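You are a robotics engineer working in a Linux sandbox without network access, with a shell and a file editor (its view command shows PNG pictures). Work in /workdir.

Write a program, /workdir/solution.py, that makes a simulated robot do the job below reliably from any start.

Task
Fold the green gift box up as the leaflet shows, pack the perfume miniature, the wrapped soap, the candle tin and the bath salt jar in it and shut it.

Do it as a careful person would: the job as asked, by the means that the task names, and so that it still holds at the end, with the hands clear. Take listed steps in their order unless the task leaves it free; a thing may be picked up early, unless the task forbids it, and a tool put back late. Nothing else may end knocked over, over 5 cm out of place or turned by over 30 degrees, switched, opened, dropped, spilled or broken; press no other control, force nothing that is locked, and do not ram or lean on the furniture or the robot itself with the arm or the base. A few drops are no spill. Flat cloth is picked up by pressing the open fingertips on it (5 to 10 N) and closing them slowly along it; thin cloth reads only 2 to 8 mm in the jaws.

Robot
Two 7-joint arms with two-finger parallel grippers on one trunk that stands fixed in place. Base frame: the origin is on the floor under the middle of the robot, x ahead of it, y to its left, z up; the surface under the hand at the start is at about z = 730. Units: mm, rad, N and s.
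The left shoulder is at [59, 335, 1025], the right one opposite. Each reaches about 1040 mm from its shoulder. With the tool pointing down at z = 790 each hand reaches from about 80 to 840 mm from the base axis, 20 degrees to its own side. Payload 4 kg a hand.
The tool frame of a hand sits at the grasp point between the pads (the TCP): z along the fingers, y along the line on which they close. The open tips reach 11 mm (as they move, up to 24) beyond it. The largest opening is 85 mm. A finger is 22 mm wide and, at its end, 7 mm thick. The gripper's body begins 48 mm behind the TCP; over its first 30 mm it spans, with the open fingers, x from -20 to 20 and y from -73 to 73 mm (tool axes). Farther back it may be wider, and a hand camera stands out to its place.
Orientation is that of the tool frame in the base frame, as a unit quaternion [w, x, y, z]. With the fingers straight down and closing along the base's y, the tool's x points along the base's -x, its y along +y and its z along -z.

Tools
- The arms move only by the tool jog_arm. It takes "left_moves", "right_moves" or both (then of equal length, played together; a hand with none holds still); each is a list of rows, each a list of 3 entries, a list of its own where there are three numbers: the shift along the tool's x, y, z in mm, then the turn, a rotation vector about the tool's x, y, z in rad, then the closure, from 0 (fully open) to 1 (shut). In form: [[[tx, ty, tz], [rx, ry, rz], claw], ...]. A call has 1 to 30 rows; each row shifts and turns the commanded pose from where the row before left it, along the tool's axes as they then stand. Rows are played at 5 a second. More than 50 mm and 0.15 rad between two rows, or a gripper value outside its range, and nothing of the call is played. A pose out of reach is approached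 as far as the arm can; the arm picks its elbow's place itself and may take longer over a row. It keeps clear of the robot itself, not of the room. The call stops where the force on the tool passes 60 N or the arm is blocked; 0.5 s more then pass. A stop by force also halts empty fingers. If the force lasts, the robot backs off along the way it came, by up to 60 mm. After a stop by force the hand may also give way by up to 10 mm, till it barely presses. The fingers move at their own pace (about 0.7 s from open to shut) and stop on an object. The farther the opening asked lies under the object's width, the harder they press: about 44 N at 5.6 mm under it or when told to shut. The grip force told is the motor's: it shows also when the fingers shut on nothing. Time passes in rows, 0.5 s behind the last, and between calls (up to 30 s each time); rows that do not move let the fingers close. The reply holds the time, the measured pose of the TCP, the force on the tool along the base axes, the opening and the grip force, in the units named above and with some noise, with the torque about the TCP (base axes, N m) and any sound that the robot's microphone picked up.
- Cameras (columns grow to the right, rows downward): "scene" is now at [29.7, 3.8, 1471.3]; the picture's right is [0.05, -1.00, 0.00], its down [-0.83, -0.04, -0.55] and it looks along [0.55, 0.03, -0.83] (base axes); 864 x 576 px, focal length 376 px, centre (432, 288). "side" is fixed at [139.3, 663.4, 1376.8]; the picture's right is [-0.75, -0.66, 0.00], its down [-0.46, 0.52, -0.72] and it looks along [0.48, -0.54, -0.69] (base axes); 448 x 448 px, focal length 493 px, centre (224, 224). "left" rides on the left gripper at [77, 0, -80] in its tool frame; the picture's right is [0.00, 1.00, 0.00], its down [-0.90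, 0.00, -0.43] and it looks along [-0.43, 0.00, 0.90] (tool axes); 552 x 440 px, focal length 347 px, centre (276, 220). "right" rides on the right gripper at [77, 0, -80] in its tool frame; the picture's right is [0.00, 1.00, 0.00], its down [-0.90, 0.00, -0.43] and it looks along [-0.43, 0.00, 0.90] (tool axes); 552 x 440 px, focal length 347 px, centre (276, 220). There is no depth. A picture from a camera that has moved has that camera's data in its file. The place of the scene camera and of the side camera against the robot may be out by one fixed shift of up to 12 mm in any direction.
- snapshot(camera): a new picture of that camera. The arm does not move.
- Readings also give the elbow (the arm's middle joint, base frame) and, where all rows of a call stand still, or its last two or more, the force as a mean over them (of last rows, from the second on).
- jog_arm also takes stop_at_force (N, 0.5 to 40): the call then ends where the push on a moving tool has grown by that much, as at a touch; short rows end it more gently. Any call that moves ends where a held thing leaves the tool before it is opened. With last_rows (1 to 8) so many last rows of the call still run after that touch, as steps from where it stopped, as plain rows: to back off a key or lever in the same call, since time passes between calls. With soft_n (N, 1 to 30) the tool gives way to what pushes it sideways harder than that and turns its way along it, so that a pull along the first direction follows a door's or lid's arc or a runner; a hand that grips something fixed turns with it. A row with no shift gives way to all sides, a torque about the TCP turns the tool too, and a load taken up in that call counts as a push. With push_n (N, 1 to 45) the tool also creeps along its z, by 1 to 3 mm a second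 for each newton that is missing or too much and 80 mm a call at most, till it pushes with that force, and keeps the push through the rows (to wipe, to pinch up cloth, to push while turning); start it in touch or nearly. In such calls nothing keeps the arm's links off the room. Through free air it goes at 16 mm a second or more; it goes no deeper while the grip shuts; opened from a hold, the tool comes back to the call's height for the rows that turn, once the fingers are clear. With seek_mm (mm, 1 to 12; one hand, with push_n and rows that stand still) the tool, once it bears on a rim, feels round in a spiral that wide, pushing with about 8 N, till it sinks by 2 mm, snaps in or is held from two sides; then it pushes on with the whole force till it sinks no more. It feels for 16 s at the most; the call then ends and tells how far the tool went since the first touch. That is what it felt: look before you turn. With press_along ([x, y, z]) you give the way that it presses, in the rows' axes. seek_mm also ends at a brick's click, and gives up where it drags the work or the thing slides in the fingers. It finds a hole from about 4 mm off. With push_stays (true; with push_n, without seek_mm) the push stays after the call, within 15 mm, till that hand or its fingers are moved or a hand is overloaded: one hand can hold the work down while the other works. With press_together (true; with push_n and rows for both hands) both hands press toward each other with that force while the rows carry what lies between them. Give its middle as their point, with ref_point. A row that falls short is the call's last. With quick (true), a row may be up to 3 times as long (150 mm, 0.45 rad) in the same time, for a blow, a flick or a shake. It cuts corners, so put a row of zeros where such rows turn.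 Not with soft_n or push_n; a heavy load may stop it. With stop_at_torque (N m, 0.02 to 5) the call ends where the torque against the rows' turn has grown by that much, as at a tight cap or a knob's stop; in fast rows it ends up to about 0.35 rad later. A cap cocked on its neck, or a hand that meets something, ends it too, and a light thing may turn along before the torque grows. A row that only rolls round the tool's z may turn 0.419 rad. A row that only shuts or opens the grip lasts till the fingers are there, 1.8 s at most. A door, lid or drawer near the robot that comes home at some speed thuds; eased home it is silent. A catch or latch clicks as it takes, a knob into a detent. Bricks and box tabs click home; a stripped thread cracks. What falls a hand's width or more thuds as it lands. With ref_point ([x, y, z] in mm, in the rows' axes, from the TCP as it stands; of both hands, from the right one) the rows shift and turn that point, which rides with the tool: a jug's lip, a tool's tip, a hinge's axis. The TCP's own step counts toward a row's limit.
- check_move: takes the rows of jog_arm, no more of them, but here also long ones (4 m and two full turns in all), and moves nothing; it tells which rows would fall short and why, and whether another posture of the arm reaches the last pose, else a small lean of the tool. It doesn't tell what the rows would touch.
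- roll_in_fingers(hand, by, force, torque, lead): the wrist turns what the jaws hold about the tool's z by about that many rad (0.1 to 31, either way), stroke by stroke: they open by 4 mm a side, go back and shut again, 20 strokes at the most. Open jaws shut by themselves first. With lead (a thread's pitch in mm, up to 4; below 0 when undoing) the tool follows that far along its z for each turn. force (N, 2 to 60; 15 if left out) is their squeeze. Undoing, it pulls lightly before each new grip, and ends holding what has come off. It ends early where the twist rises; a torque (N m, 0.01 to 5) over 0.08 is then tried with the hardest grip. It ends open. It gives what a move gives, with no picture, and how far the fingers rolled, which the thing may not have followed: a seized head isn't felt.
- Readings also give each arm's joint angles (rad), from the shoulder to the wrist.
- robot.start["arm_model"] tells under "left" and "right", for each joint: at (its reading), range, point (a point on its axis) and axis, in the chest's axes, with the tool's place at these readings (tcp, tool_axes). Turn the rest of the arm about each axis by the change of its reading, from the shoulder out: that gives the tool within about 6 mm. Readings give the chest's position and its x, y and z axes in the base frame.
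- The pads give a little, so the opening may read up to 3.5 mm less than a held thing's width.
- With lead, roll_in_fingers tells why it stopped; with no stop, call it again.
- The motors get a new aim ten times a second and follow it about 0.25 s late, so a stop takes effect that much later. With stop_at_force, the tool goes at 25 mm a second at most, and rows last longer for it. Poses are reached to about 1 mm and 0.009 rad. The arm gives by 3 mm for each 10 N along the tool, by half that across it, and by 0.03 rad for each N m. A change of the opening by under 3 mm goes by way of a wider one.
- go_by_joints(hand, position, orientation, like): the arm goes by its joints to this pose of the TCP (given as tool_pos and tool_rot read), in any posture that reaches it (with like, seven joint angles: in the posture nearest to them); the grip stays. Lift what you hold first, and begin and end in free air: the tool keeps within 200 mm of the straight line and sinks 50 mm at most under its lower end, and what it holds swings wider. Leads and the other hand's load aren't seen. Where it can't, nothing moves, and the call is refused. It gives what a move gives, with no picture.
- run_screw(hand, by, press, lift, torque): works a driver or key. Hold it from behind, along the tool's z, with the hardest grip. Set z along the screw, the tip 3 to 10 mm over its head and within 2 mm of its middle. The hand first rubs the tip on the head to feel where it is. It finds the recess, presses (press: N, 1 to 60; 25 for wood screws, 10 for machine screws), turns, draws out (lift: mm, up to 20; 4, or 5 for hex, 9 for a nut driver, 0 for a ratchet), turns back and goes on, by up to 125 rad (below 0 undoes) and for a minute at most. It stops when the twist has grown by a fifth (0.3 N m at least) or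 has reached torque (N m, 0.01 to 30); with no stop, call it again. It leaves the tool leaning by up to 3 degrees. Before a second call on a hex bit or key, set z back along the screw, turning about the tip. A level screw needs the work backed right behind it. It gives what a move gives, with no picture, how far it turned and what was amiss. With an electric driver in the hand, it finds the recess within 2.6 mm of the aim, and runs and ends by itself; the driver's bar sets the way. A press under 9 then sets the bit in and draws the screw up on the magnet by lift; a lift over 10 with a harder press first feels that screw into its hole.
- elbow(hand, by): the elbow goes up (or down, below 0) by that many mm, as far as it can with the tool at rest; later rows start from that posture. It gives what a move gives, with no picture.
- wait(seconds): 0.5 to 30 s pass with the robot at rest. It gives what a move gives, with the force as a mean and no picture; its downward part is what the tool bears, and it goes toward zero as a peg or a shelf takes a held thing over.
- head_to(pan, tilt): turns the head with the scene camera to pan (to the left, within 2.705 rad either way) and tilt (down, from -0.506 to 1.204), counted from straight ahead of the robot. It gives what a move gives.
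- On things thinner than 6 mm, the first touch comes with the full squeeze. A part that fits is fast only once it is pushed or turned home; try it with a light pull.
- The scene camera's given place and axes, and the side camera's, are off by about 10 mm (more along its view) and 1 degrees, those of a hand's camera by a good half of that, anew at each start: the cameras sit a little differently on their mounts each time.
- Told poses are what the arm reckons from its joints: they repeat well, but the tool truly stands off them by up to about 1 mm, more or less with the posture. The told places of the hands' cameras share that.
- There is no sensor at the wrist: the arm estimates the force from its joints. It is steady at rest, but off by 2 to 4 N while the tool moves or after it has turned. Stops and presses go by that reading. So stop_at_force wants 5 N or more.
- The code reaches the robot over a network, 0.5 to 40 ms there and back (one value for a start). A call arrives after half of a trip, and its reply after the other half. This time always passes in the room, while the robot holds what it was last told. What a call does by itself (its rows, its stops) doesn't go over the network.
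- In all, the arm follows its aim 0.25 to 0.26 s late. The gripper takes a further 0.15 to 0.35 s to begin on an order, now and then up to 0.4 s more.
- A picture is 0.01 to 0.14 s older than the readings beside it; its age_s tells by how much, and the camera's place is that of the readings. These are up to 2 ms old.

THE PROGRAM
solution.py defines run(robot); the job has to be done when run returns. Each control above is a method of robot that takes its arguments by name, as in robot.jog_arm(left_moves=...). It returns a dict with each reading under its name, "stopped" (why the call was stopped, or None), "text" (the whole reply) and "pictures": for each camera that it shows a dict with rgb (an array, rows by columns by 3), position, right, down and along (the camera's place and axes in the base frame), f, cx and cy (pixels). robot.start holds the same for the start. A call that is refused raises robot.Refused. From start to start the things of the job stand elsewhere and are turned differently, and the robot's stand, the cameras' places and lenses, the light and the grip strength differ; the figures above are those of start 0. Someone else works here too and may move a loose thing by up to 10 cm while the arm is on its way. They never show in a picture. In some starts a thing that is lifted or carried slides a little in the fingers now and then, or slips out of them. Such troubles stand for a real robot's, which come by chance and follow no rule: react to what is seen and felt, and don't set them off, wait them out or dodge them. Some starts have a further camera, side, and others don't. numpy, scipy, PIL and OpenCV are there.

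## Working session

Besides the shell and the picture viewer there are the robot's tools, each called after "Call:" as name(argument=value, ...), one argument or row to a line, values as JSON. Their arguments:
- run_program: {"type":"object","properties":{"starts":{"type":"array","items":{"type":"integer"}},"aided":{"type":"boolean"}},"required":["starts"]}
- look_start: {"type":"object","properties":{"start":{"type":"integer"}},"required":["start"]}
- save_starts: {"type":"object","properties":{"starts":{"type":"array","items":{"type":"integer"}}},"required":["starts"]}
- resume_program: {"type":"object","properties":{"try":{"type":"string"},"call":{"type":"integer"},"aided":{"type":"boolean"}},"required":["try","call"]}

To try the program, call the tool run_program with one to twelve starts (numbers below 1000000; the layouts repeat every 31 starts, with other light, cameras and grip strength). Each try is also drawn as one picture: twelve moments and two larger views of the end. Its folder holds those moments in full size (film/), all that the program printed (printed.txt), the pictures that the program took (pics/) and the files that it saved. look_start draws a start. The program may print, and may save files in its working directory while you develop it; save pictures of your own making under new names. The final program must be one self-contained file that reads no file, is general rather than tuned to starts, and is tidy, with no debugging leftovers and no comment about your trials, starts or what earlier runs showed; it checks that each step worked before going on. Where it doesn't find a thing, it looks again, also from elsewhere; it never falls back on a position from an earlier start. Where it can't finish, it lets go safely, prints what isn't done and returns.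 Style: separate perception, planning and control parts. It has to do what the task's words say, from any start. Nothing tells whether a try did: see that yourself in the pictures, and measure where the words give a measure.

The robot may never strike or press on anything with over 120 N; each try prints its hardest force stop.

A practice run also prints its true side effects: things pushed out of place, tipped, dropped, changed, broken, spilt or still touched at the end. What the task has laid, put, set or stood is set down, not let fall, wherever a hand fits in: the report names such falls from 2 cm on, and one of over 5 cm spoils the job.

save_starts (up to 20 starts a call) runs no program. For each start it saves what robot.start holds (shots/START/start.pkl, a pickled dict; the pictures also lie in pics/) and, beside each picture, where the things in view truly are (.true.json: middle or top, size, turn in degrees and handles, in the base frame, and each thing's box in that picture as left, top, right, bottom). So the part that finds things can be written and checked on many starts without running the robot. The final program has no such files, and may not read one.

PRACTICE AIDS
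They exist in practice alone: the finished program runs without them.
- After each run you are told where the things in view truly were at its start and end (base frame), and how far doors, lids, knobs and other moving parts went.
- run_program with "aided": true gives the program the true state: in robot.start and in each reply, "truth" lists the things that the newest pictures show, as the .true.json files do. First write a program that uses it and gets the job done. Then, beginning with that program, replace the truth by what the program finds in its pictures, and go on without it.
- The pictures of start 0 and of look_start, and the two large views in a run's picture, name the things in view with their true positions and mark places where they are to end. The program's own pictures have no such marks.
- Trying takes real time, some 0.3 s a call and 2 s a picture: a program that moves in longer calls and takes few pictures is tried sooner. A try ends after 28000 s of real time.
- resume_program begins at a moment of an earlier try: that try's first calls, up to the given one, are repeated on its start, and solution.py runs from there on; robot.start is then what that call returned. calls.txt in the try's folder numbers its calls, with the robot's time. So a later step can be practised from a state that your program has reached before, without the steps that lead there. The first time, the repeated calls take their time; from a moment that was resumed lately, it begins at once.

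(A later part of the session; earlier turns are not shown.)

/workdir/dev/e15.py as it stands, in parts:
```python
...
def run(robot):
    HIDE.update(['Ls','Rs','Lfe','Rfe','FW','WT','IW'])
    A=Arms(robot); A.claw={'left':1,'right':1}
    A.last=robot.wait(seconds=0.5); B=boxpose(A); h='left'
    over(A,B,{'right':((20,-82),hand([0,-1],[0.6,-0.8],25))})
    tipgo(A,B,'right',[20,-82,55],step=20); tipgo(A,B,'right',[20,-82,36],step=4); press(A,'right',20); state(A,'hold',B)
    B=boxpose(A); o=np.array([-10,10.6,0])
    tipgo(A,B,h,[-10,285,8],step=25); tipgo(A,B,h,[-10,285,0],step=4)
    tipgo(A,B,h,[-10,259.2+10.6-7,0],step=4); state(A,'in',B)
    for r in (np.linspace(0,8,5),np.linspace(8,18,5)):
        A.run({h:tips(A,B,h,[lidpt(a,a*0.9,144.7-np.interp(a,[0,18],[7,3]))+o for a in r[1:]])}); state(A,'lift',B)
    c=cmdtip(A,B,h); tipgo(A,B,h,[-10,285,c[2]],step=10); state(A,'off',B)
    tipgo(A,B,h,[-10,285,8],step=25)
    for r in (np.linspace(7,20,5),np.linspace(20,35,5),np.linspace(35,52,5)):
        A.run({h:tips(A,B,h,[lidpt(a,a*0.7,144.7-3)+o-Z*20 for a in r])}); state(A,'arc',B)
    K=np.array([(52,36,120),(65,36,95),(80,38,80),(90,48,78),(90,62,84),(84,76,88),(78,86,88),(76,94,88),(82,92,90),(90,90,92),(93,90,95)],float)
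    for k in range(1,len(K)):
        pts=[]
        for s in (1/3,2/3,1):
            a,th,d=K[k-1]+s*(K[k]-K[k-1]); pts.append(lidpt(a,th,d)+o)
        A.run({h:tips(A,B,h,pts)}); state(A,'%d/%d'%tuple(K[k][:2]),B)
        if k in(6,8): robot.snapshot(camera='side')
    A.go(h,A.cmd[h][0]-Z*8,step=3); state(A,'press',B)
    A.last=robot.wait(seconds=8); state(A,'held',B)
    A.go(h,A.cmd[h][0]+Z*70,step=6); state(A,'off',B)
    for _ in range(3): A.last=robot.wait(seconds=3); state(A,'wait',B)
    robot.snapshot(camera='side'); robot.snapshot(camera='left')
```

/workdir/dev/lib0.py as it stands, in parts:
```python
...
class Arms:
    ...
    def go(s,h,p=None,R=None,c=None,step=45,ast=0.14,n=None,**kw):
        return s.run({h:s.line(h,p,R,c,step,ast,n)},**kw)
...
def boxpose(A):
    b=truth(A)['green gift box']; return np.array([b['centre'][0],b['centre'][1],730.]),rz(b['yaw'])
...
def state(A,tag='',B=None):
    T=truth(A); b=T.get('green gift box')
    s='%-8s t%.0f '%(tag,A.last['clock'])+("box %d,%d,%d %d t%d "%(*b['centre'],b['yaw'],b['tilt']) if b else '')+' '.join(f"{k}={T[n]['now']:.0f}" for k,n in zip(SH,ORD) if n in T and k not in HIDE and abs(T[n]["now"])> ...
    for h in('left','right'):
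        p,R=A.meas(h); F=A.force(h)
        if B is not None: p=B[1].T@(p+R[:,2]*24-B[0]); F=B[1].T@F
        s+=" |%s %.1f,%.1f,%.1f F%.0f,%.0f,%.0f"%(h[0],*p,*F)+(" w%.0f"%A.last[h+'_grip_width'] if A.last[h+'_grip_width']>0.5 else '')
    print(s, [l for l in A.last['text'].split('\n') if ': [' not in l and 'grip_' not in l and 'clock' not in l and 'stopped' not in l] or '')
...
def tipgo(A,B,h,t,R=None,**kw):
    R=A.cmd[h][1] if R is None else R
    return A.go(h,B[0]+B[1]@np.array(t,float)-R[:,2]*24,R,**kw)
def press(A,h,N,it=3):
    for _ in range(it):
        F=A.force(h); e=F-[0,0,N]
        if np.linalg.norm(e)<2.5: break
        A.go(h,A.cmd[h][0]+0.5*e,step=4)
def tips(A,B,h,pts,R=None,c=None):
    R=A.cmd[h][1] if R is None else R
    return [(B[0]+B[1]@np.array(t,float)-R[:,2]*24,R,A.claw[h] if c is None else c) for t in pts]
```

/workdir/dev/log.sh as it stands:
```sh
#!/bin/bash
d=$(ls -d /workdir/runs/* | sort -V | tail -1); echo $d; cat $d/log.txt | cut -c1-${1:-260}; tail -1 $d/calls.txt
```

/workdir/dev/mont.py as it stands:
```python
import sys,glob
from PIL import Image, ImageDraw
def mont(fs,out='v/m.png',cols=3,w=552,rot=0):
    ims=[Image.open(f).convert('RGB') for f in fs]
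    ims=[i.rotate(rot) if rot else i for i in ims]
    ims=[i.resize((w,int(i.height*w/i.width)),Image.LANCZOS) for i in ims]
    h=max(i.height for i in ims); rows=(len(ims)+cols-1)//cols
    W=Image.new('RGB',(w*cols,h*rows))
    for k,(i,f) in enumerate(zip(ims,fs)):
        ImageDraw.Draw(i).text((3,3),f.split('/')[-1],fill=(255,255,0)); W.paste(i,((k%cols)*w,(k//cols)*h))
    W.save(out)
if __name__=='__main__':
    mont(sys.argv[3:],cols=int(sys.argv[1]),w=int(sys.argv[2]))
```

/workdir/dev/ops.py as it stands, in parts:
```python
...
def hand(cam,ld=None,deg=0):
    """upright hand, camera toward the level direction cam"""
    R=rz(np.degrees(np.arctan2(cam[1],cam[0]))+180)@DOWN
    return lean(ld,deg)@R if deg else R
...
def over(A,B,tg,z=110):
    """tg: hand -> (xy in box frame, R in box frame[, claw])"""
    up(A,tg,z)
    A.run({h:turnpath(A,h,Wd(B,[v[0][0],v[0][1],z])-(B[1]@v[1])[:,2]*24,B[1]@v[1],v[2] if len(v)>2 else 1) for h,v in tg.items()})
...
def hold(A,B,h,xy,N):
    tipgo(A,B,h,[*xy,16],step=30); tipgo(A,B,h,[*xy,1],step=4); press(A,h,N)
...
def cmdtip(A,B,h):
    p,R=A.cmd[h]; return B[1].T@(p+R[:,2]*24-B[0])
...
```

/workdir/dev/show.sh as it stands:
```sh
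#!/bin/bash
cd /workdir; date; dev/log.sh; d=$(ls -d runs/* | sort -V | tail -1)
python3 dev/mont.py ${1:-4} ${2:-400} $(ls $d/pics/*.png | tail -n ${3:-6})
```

View /workdir/v/m.png

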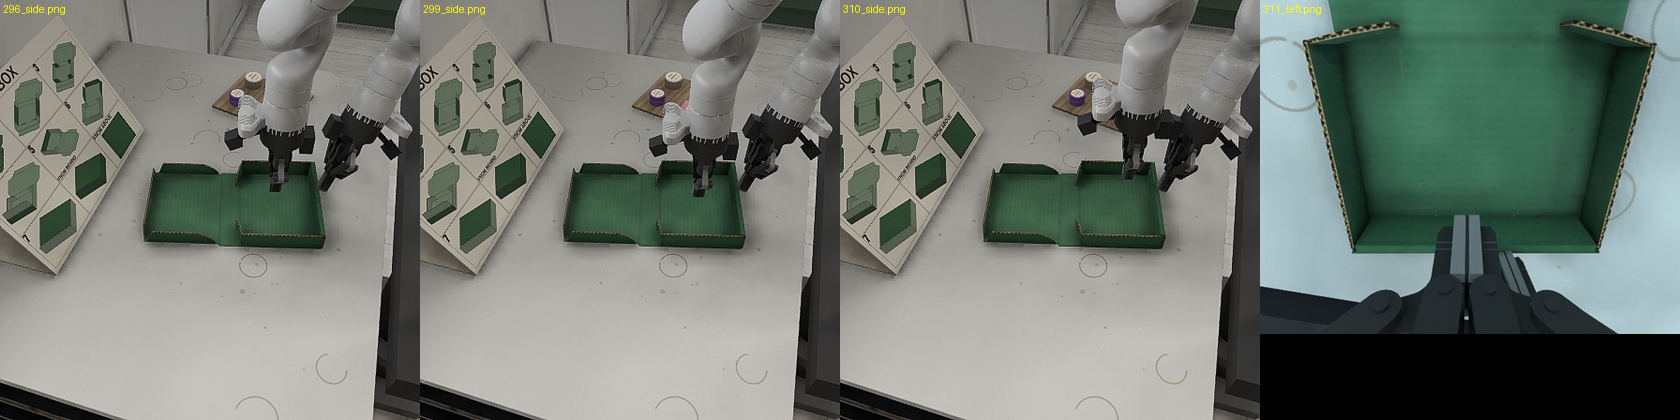

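```bash
cd /workdir && python3 - <<'EOF'
s=open('dev/e15.py').read()
s=s.replace("for r in (np.linspace(0,8,5),np.linspace(8,18,5)):","for r in (np.linspace(0,8,5),np.linspace(8,18,5),np.linspace(18,28,5),np.linspace(28,38,5)):")
s=s.replace("c=cmdtip(A,B,h); tipgo(A,B,h,[-10,285,c[2]],step=10)","c=cmdtip(A,B,h); tipgo(A,B,h,[-10,285,40],step=15)")
s=s.replace("state(A,'off',B)\n    tipgo(A,B,h,[-10,285,8],step=25)","state(A,'off',B); robot.snapshot(camera='side')\n    tipgo(A,B,h,[-10,285,8],step=25)")
s=s.replace("A.last=robot.wait(seconds=0.5); B=boxpose(A); h='left'","robot.snapshot(camera='side'); A.last=robot.wait(seconds=0.5); B=boxpose(A); h='left'")
s=s.replace("'FW','WT','IW'","'FW','WT','IW','Lbe','Rbe'")
open('dev/e15.py','w').write(s)
EOF
cat dev/lib0.py dev/ops.py dev/e15.py > solution.py
```

```text
(no output)
```

Call:
resume_program(
  try="runs/027_start22",
  call=227,
  aided=true,
)

```text
start 22: the program ran to its end; ended at 442 s after 42 calls; force stops 0; side effects: coffret roll is still touched; coffret lid is still touched; picture: runs/029_start22/film.png
truly, at the start (base frame, mm): green gift box middle [383.0, 244.0, 731.0], turned -58.0 degrees; perfume miniature middle [448.0, -196.0, 749.0], turned 75.0 degrees; green gift box inside top [384.0, 245.0, 733.0], turned -58.0 degrees; wrapped soap middle [470.0, -114.0, 749.0], turned 79.0 degrees; candle tin middle [544.0, -222.0, 750.0], turned 75.0 degrees; bath salt jar middle [566.0, -141.0, 751.0], turned 75.0 degrees; goods board middle [505.0, -168.0, 734.0], turned 75.0 degrees; green gift box lid middle [541.0, 342.0, 731.0], turned to 0.0 degrees (shut 90.0, open 0.0); green gift box right lid wing middle [599.0, 254.0, 731.0], turned to 0.0 degrees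 (shut 90.0, open 0.0); green gift box back wall middle [464.0, 295.0, 731.0], turned to -0.0 degrees (shut 90.0, open 0.0); green gift box right back ear middle [525.0, 196.0, 731.0], turned to 0.0 degrees (shut 90.0, open 0.0); green gift box lid flap middle [614.0, 388.0, 731.0], turned to 0.0 degrees (shut 90.0, open 0.0); green gift box left lid wing middle [487.0, 434.0, 731.0], turned to 0.0 degrees (shut 90.0, open 0.0); green gift box left back ear middle [403.0, 392.0, 731.0], turned to 0.0 degrees (shut 90.0, open 0.0); green gift box right side middle [444.0, 146.0, 731.0], turned to 0.0 degrees (shut 90.0, open 0.0); gift box leaflet middle [848.0, 229.0, 863.0], turned -90.0 degrees
truly, at the end (base frame, mm): green gift box middle [401.0, 171.0, 731.0], turned -76.0 degrees; perfume miniature middle [448.0, -196.0, 749.0], turned 75.0 degrees; green gift box inside top [403.0, 171.0, 733.0], turned -76.0 degrees; candle tin middle [544.0, -222.0, 750.0], turned 75.0 degrees; bath salt jar middle [566.0, -141.0, 751.0], turned 75.0 degrees; green gift box wall top middle [331.0, 153.0, 771.0], turned to 63.1 degrees (shut 90.0, open 0.0); green gift box lid flap middle [381.0, 166.0, 814.0], turned to 89.8 degrees (shut 90.0, open 0.0); green gift box front wall middle [327.0, 152.0, 751.0], turned to 91.0 degrees (shut 90.0, open 0.0); green gift box inner wall middle [349.0, 158.0, 762.0], turned to 58.3 degrees (shut 90.0, open 0.0); green gift box lid middle [448.0, 183.0, 790.0], turned to 115.9 degrees (shut 90.0, open 0.0); green gift box left lid wing middle [417.0, 267.0, 779.0], turned to 100.0 degrees (shut 90.0, open 0.0); green gift box right side middle [425.0, 76.0, 751.0], turned to 84.8 degrees (shut 90.0, open 0.0); green gift box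 right lid wing middle [460.0, 94.0, 779.0], turned to 101.5 degrees (shut 90.0, open 0.0); green gift box left side middle [378.0, 266.0, 751.0], turned to 84.8 degrees (shut 90.0, open 0.0); green gift box left back ear middle [429.0, 274.0, 751.0], turned to 165.8 degrees (shut 90.0, open 0.0); green gift box back wall middle [491.0, 193.0, 742.0], turned to 32.4 degrees (shut 90.0, open 0.0)
truly, parts that move: green gift box lid turns from 90 (shut) to 0 (open) degrees: 0 at the start, 0 to 130.4 on the way, 115.9 at the end; green gift box right lid wing turns from 90 (shut) to 0 (open) degrees: 0 at the start, 0 to 125.8 on the way, 101.5 at the end; green gift box back wall turns from 90 (shut) to 0 (open) degrees: -0 at the start, -0 to 51.2 on the way, 32.4 at the end; green gift box right back ear turns from 90 (shut) to 0 (open) degrees: 0 at the start, 0 to 75.2 on the way, 75.2 at the end; green gift box lid flap turns from 90 (shut) to 0 (open) degrees: 0 at the start, 0 to 106.8 on the way, 89.8 at the end; green gift box left lid wing turns from 90 (shut) to 0 (open) degrees: 0 at the start, 0 to 125.8 on the way, 100 at the end; green gift box left back ear turns from 90 (shut) to 0 (open) degrees: 0 at the start, 0 to 172.1 on the way, 165.8 at the end; green gift box right side turns from 90 (shut) to 0 (open) degrees: 0 at the start, 0 to 88.9 on the way, 84.8 at the end
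```

```bash
/workdir/dev/show.sh 5 360 5
```

```text
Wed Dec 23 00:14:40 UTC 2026
/workdir/runs/029_start22
hold     t389 box 402,170,732 -76 t0 Lw=90 Rw=91 Fl=90 |l -1.1,284.4,111.2 F-2,3,1 |r 19.6,-81.8,38.6 F1,-2,21 
in       t393 box 401,170,731 -76 t0 Lid=1 Lw=90 Rw=91 Fl=90 |l -10.6,269.5,3.2 F-3,11,0 |r 19.4,-82.0,38.5 F1,-0,20 
lift     t394 box 401,170,731 -76 t0 BW=7 Lid=8 Lw=90 Rw=91 Fl=90 |l -11.8,263.5,43.4 F-5,8,3 |r 19.4,-81.9,38.5 F1,-1,20 
lift     t396 box 401,170,733 -76 t1 Lid=16 Lw=90 Rw=91 Fl=90 |l -10.8,243.5,92.8 F-4,5,1 |r 19.4,-82.2,38.5 F1,-2,19 
lift     t397 box 401,170,733 -76 t1 Lid=37 Lw=90 Rw=91 Fl=90 |l -9.7,206.7,132.0 F-1,4,1 |r 19.3,-82.4,38.4 F1,-3,20 
lift     t398 box 401,170,735 -76 t3 Lid=55 Lw=90 Rw=91 Fl=90 |l -9.3,161.7,159.4 F-3,3,1 |r 19.4,-83.4,38.3 F3,-4,19 
off      t401 box 401,171,731 -76 t0 Lid=22 Lw=90 Rw=91 Fl=90 |l -9.1,285.7,40.5 F-2,2,2 |r 19.1,-81.9,38.8 F1,-2,20 
arc      t404 box 401,171,731 -76 t0 BW=6 Lid=30 Lw=90 Rw=91 Fl=90 |l -9.5,241.7,73.3 F-1,2,1 |r 19.0,-81.9,38.8 F0,-2,18 
arc      t405 box 401,171,733 -76 t1 BW=12 Lid=48 Lw=90 Rw=91 Fl=90 |l -9.6,192.5,125.6 F-1,3,-1 |r 19.0,-82.5,38.5 F0,-3,20 
arc      t407 box 401,171,736 -76 t4 BW=16 Lid=73 Lw=90 Rw=91 Fl=90 |l -9.7,116.6,153.7 F-2,2,1 |r 19.2,-84.0,38.3 F1,-3,19 
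65/36    t408 box 401,171,731 -76 t0 BW=15 Lid=93 Lw=90 Rw=91 Fl=90 |l -8.8,88.0,131.2 F-1,2,3 |r 18.9,-82.2,38.6 F0,-2,18 
80/38    t409 box 401,171,732 -76 t0 BW=24 Lid=101 Lw=101 Rw=102 Fl=90 |l -9.5,58.3,111.6 F-2,3,3 |r 18.9,-82.3,38.5 F1,-2,19 
90/48    t410 box 401,171,732 -76 t1 BW=23 Lid=117 Lw=101 Rw=102 Fl=90 |l -9.2,31.1,93.6 F-3,3,3 |r 18.9,-82.7,38.5 F0,-2,18 
90/62    t411 box 401,171,732 -76 t0 BW=22 Lid=128 Lw=100 Rw=102 Fl=90 |l -8.6,14.1,81.2 F-1,1,1 |r 18.9,-82.4,38.5 F0,-1,18 
84/76    t412 box 401,171,731 -76 t0 BW=24 Lid=130 Lw=99 Rw=102 Fl=90 |l -9.5,9.4,72.4 F-3,2,3 |r 18.9,-82.3,38.5 F1,-2,18 
78/86    t414 box 401,171,731 -76 t0 BW=27 Lid=130 Lw=100 Rw=102 Fl=90 |l -8.6,11.1,66.8 F-5,2,6 |r 18.9,-82.3,38.5 F0,-2,18 
76/94    t415 box 401,171,731 -76 t0 BW=30 Lid=130 Lw=103 Rw=102 Fl=90 |l -8.6,10.0,60.9 F-3,0,13 |r 18.9,-82.3,38.5 F0,-2,18 
82/92    t416 box 401,171,731 -76 t0 BW=32 Lid=130 Lw=107 Rw=104 Fl=90 |l -8.4,8.0,58.3 F-6,6,18 |r 18.9,-82.3,38.5 F0,-2,18 
90/90    t417 box 401,171,731 -76 t0 BW=34 Lid=130 Lw=110 Rw=107 Fl=90 |l -8.4,5.9,55.5 F-8,11,31 |r 19.0,-82.4,38.4 F1,-1,18 
93/90    t418 box 401,171,731 -76 t0 BW=39 Lid=130 Lw=125 Rw=125 Fl=90 |l -8.6,1.2,48.0 F-7,15,25 |r 18.9,-82.5,38.4 F1,-1,18 
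press    t419 box 401,171,731 -76 t0 BW=41 Lid=130 Lw=126 Rw=126 Fl=90 |l -8.4,-0.2,45.6 F-10,11,38 |r 19.0,-82.7,38.5 F1,-2,18 
held     t428 box 401,171,731 -76 t0 BW=51 Lid=128 Lw=120 Rw=120 Fl=101 |l -8.0,-7.3,33.5 F-3,4,14 |r 19.0,-84.0,39.5 F2,-4,21 
off      t431 box 401,171,731 -76 t0 BW=50 Lid=128 Lw=110 Rw=110 Fl=107 |l -9.0,-9.0,98.2 F-2,1,-1 |r 18.9,-84.2,39.5 F1,-5,20 
wait     t434 box 401,171,731 -76 t0 Lid=116 Lw=100 Rw=102 Fl=90 |l -9.1,-9.2,98.2 F-2,0,0 |r 19.0,-82.6,38.9 F0,-1,18 
wait     t438 box 401,171,731 -76 t0 Lid=116 Lw=100 Rw=102 Fl=90 |l -9.1,-9.2,98.1 F-2,1,0 |r 19.0,-82.4,38.9 F0,-1,18 
wait     t441 box 401,171,731 -76 t0 Lid=116 Lw=100 Rw=102 Fl=90 |l -9.1,-9.2,98.1 F-3,2,0 |r 19.0,-82.4,39.0 F0,-1,18 
269 441.5 s snapshot
```

View /workdir/v/m.png

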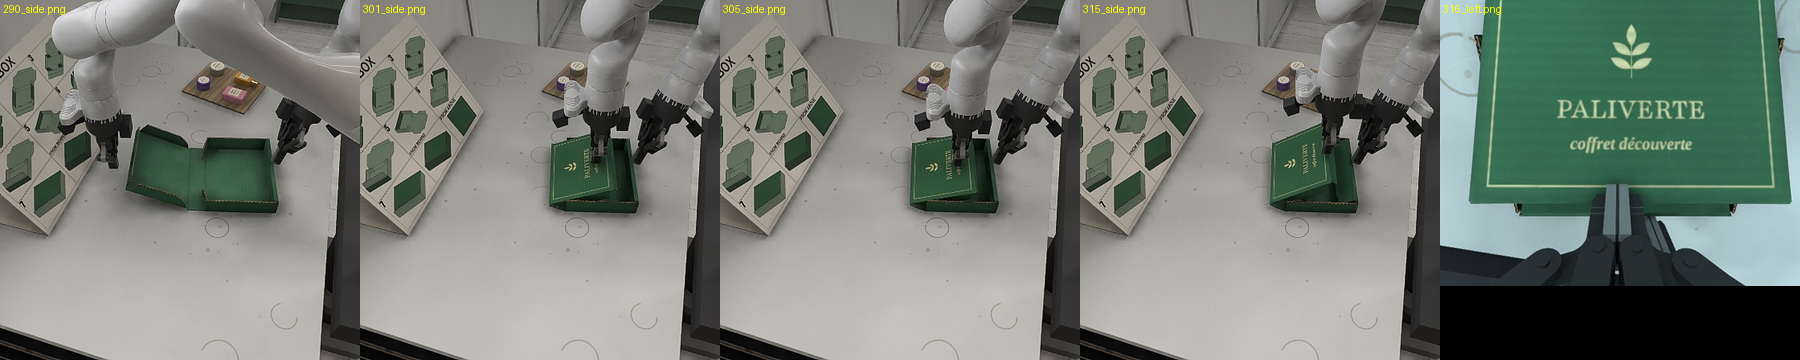

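```bash
cd /workdir && cat > dev/e15.py <<'EOF'
def lidpt(a,th,d):
    """point on the lid's outer face, d from its hinge"""
    a,b=np.radians(a),np.radians(a+th)
    return np.array([0,76.5+38*np.cos(a)+d*np.cos(b)+1.5*np.sin(b),1.5+38*np.sin(a)+d*np.sin(b)-1.5*np.cos(b)])
def follow(A,B,h,K,x=0,n=4,snap=()):
    K=np.array(K,float); o=np.array([x,10.6,0])
    for k in range(1,len(K)):
        pts=[]
        for s in np.arange(1,n+1)/n:
            a,th,d,dz=K[k-1]+s*(K[k]-K[k-1]); pts.append(lidpt(a,th,d)+o+Z*dz)
        A.run({h:tips(A,B,h,pts)}); state(A,'%d/%d'%tuple(K[k][:2]),B)
        if k in snap: A.r.snapshot(camera='side')
def run(robot):
    HIDE.update(['Ls','Rs','Lfe','Rfe','FW','IW','Lbe','Rbe'])
    A=Arms(robot); A.claw={'left':1,'right':1}
    robot.snapshot(camera='side'); A.last=robot.wait(seconds=0.5); B=boxpose(A); h='left'
    over(A,B,{'right':((10,-20),hand([0,-1],[0.6,-0.8],25))})
    hold(A,B,'right',(10,-20),25); state(A,'hold',B)
    B=boxpose(A)
    tipgo(A,B,h,[0,285,8],step=25); tipgo(A,B,h,[0,285,-1],step=4)
    tipgo(A,B,h,[0,259.2+10.6-7,-1],step=4); state(A,'in',B); robot.snapshot(camera='side')
    follow(A,B,h,[(0,0,138,0),(7,8,139,0),(14,22,141,0),(25,36,143,0),(40,38,144,0)])
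    tipgo(A,B,h,[0,270,90],step=15); tipgo(A,B,h,[0,285,10],step=20); state(A,'off',B); robot.snapshot(camera='side')
    follow(A,B,h,[(5,8,150,-25),(15,18,144,-35),(35,28,144,-35),(55,30,144,-35),(65,28,110,0),(80,25,116,0),(94,25,122,0)])
    A.last=robot.wait(seconds=4); state(A,'held',B); robot.snapshot(camera='side')
    follow(A,B,h,[(94,25,122,0),(65,20,118,0),(40,5,150,-35)]); robot.snapshot(camera='side')
    over(A,B,{'right':((20,-82),hand([0,-1],[0.6,-0.8],25))},z=70)
    tipgo(A,B,'right',[20,-82,55],step=20); tipgo(A,B,'right',[20,-82,36],step=4); press(A,'right',15); state(A,'hold',B)
    B=boxpose(A)
    follow(A,B,h,[(40,5,150,-55),(60,20,144,-60),(72,22,80,0),(88,30,84,0),(88,50,90,0),(86,70,94,0),(80,85,94,0),(78,93,94,0),(82,92,96,0),(90,90,98,0),(92,90,100,-2)],x=-10,snap=(6,8))
    A.go(h,A.cmd[h][0]-Z*6,step=3); state(A,'press',B)
    A.last=robot.wait(seconds=8); state(A,'held',B)
    A.go(h,A.cmd[h][0]+Z*70,step=6); state(A,'off',B)
    for _ in range(3): A.last=robot.wait(seconds=3); state(A,'wait',B)
    robot.snapshot(camera='side'); robot.snapshot(camera='left')
EOF
cat dev/lib0.py dev/ops.py dev/e15.py > solution.py
```

```text
(no output)
```

Call:
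resume_program(
  try="runs/027_start22",
  call=227,
  aided=true,
)

```text
start 22: the program ran to its end; ended at 460 s after 56 calls; force stops 0; side effects: coffret front is still touched; coffret roll is still touched; picture: runs/030_start22/film.png
truly, at the start (base frame, mm): green gift box middle [383.0, 244.0, 731.0], turned -58.0 degrees; perfume miniature middle [448.0, -196.0, 749.0], turned 75.0 degrees; green gift box inside top [384.0, 245.0, 733.0], turned -58.0 degrees; wrapped soap middle [470.0, -114.0, 749.0], turned 79.0 degrees; candle tin middle [544.0, -222.0, 750.0], turned 75.0 degrees; bath salt jar middle [566.0, -141.0, 751.0], turned 75.0 degrees; goods board middle [505.0, -168.0, 734.0], turned 75.0 degrees; green gift box lid middle [541.0, 342.0, 731.0], turned to 0.0 degrees (shut 90.0, open 0.0); green gift box right lid wing middle [599.0, 254.0, 731.0], turned to 0.0 degrees (shut 90.0, open 0.0); green gift box back wall middle [464.0, 295.0, 731.0], turned to -0.0 degrees (shut 90.0, open 0.0); green gift box right back ear middle [525.0, 196.0, 731.0], turned to 0.0 degrees (shut 90.0, open 0.0); green gift box lid flap middle [614.0, 388.0, 731.0], turned to 0.0 degrees (shut 90.0, open 0.0); green gift box left lid wing middle [487.0, 434.0, 731.0], turned to 0.0 degrees (shut 90.0, open 0.0); green gift box left back ear middle [403.0, 392.0, 731.0], turned to 0.0 degrees (shut 90.0, open 0.0); green gift box right side middle [444.0, 146.0, 731.0], turned to 0.0 degrees (shut 90.0, open 0.0); gift box leaflet middle [848.0, 229.0, 863.0], turned -90.0 degrees
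truly, at the end (base frame, mm): green gift box middle [401.0, 170.0, 732.0], turned -76.0 degrees; perfume miniature middle [448.0, -196.0, 749.0], turned 75.0 degrees; green gift box inside top [403.0, 170.0, 733.0], turned -76.0 degrees; candle tin middle [544.0, -222.0, 750.0], turned 75.0 degrees; bath salt jar middle [566.0, -141.0, 751.0], turned 75.0 degrees; green gift box wall top middle [330.0, 152.0, 770.0], turned to 87.7 degrees (shut 90.0, open 0.0); green gift box front wall middle [326.0, 151.0, 751.0], turned to 89.2 degrees (shut 90.0, open 0.0); green gift box inner wall middle [333.0, 153.0, 751.0], turned to 91.2 degrees (shut 90.0, open 0.0); green gift box left front ear middle [312.0, 223.0, 751.0], turned to 89.5 degrees (shut 90.0, open 0.0); green gift box right side middle [425.0, 76.0, 751.0], turned to 88.9 degrees (shut 90.0, open 0.0); green gift box left side middle [377.0, 264.0, 751.0], turned to 88.9 degrees (shut 90.0, open 0.0); green gift box left back ear middle [458.0, 262.0, 751.0], turned to 77.9 degrees (shut 90.0, open 0.0); green gift box right back ear middle [496.0, 115.0, 751.0], turned to 75.1 degrees (shut 90.0, open 0.0); green gift box back wall middle [494.0, 193.0, 732.0], turned to -0.1 degrees (shut 90.0, open 0.0); green gift box lid middle [572.0, 213.0, 768.0], turned to 30.7 degrees (shut 90.0, open 0.0); green gift box left lid wing middle [545.0, 301.0, 782.0], turned to 89.7 degrees (shut 90.0, open 0.0)
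truly, parts that move: green gift box lid turns from 90 (shut) to 0 (open) degrees: 0 at the start, 0 to 94.4 on the way, 30.7 at the end; green gift box right lid wing turns from 90 (shut) to 0 (open) degrees: 0 at the start, 0 to 91.2 on the way, 91.1 at the end; green gift box back wall turns from 90 (shut) to 0 (open) degrees: -0 at the start, -0.1 to 14.7 on the way, -0.1 at the end; green gift box right back ear turns from 90 (shut) to 0 (open) degrees: 0 at the start, 0 to 75.2 on the way, 75.1 at the end; green gift box lid flap turns from 90 (shut) to 0 (open) degrees: 0 at the start, 0 to 92.8 on the way, 89.8 at the end; green gift box left lid wing turns from 90 (shut) to 0 (open) degrees: 0 at the start, 0 to 89.8 on the way, 89.7 at the end; green gift box left back ear turns from 90 (shut) to 0 (open) degrees: 0 at the start, 0 to 77.9 on the way, 77.9 at the end; green gift box right side turns from 90 (shut) to 0 (open) degrees: 0 at the start, 0 to 88.9 on the way, 88.9 at the end
```

```bash
/workdir/dev/show.sh 4 400 7
```

```text
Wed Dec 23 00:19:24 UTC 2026
/workdir/runs/030_start22
hold     t388 box 402,170,731 -76 t0 WT=88 Fl=90 |l -1.1,284.4,111.2 F-2,2,0 |r 10.2,-19.5,6.6 F0,-2,24 
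in       t392 box 402,170,731 -76 t0 WT=88 Lw=90 Rw=91 Fl=92 |l -0.1,270.0,1.4 F0,13,2 |r 10.0,-19.8,6.6 F-0,-1,24 
7/8      t393 box 402,170,731 -76 t0 WT=88 Lid=9 Lw=90 Rw=91 Fl=93 |l -0.2,263.9,42.2 F-2,9,1 |r 10.0,-20.0,6.6 F-1,-1,24 
14/22    t395 box 402,170,731 -76 t0 WT=88 BW=15 Lid=21 Lw=90 Fl=93 |l -0.4,241.2,93.3 F-4,5,2 |r 10.0,-20.0,6.6 F-1,-0,24 
25/36    t396 box 402,170,731 -76 t0 WT=88 Lid=8 Fl=90 |l 0.2,192.1,142.0 F-3,1,1 |r 10.0,-20.0,6.6 F-1,-1,23 
40/38    t397 box 402,170,731 -76 t0 WT=88 Lid=8 Fl=90 |l 0.7,147.8,167.1 F-2,3,2 |r 10.0,-20.0,6.6 F-1,-1,23 
off      t401 box 402,170,731 -76 t0 WT=88 Lid=8 Lw=90 Fl=90 |l 0.8,284.6,11.1 F-3,2,2 |r 9.9,-19.9,6.6 F0,-2,23 
15/18    t403 box 401,170,731 -76 t0 WT=88 Lid=24 Lw=90 Fl=90 |l 0.0,255.9,62.4 F-2,16,7 |r 10.0,-20.2,6.7 F-1,-1,23 
35/28    t404 box 401,170,731 -76 t0 WT=88 Lid=61 Lw=90 Fl=90 |l -0.8,193.1,127.8 F-5,11,16 |r 9.8,-20.6,6.5 F-0,-3,23 
55/30    t405 box 401,170,731 -76 t0 WT=88 Lid=90 Lw=90 Fl=90 |l -0.8,123.9,145.6 F-3,3,6 |r 9.8,-20.6,6.5 F-0,-3,23 
65/28    t407 box 401,170,731 -76 t0 WT=88 BW=5 Lid=94 Rw=91 Fl=90 |l 1.0,98.8,147.2 F-4,3,1 |r 9.8,-20.7,6.5 F-0,-3,24 
80/25    t408 box 401,170,731 -76 t0 WT=88 BW=1 Lid=43 Fl=90 |l 1.1,64.8,151.9 F-2,0,1 |r 9.8,-20.6,6.5 F-0,-2,23 
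94/25    t409 box 401,170,731 -76 t0 WT=88 BW=1 Lid=43 Fl=90 |l 0.7,25.8,147.1 F-2,2,1 |r 9.8,-20.5,6.5 F1,-2,24 
held     t414 box 401,171,731 -76 t0 WT=88 BW=1 Lid=43 Fl=90 |l 0.7,26.1,147.2 F-2,2,2 |r 9.7,-20.5,6.5 F2,-2,24 
65/20    t415 box 401,171,731 -76 t0 WT=88 BW=1 Lid=43 Rw=91 Fl=90 |l -0.1,114.7,154.2 F-2,2,0 |r 9.8,-20.4,6.5 F2,-3,25 
40/5     t417 box 401,171,731 -76 t0 WT=88 Lid=28 Lw=90 Rw=91 Fl=90 |l 0.4,223.1,96.9 F-2,1,1 |r 9.8,-20.4,6.5 F1,-2,24 
hold     t423 box 401,169,731 -76 t0 WT=88 Lid=28 Lw=90 Rw=91 Fl=90 |l 0.2,222.7,96.9 F-3,1,2 |r 20.0,-82.0,39.3 F0,-2,14 
60/20    t425 box 401,169,732 -76 t0 WT=88 Lid=31 Lw=90 Rw=91 Fl=90 |l -9.6,132.7,117.1 F-2,2,1 |r 19.2,-80.7,39.3 F1,-1,14 
72/22    t426 box 401,169,732 -76 t0 WT=88 Lid=31 Lw=90 Fl=90 |l -9.2,94.4,118.3 F-3,2,2 |r 19.2,-80.7,39.3 F1,-1,14 
88/30    t427 box 401,169,732 -76 t0 WT=88 Lid=31 Lw=90 |l -9.0,49.9,115.2 F-1,2,1 |r 19.2,-80.7,39.3 F0,-1,14 
88/50    t429 box 401,170,732 -76 t0 WT=88 Lid=31 Lw=90 |l -9.2,21.8,101.5 F-3,2,0 |r 19.2,-80.7,39.3 F2,-2,14 
86/70    t430 box 401,170,732 -76 t0 WT=88 Lid=31 Lw=90 |l -8.8,3.3,79.5 F-2,2,0 |r 19.2,-80.7,39.3 F1,-2,13 
80/85    t431 box 401,170,732 -76 t0 WT=88 Lid=31 Lw=90 |l -8.7,3.2,65.3 F-2,0,0 |r 19.2,-80.7,39.3 F1,-3,14 
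78/93    t433 box 401,170,732 -76 t0 WT=88 Lid=31 Lw=90 |l -9.4,2.0,55.1 F-1,1,-0 |r 19.1,-80.7,39.3 F1,-2,13 
82/92    t434 box 401,170,732 -76 t0 WT=88 Lid=31 Lw=90 |l -8.8,-3.8,51.2 F-1,1,1 |r 19.1,-80.7,39.3 F1,-2,12 
90/90    t435 box 401,170,732 -76 t0 WT=88 Lid=31 Lw=90 |l -9.1,-11.3,41.1 F-2,2,1 |r 19.1,-80.7,39.3 F-0,-2,13 
92/90    t437 box 401,170,732 -76 t0 WT=88 Lid=31 Lw=90 |l -8.7,-14.8,35.5 F-3,3,2 |r 19.1,-80.7,39.3 F-0,-2,13 
press    t438 box 401,170,732 -76 t0 WT=88 Lid=31 Lw=90 |l -8.8,-14.1,30.0 F-3,2,1 |r 19.1,-80.7,39.3 F0,-1,13 
held     t446 box 401,170,732 -76 t0 WT=88 Lid=31 Lw=90 |l -8.9,-14.2,30.0 F-2,2,1 |r 19.0,-80.7,39.3 F0,-1,13 
off      t449 box 401,170,732 -76 t0 WT=88 Lid=31 Lw=90 |l -9.1,-14.5,100.2 F-2,2,-1 |r 19.0,-80.7,39.3 F-1,-0,13 
wait     t453 box 401,170,732 -76 t0 WT=88 Lid=31 Lw=90 |l -9.2,-14.7,99.8 F-1,3,0 |r 18.9,-80.7,39.3 F-0,-0,13 
wait     t456 box 401,170,732 -76 t0 WT=88 Lid=31 Lw=90 |l -9.2,-14.7,99.8 F-1,3,1 |r 19.0,-80.6,39.3 F-1,-0,13 
wait     t460 box 401,170,732 -76 t0 WT=88 Lid=31 Lw=90 |l -9.2,-14.7,99.8 F-1,2,0 |r 19.0,-80.6,39.2 F-1,-0,14 
283 459.8 s snapshot
```

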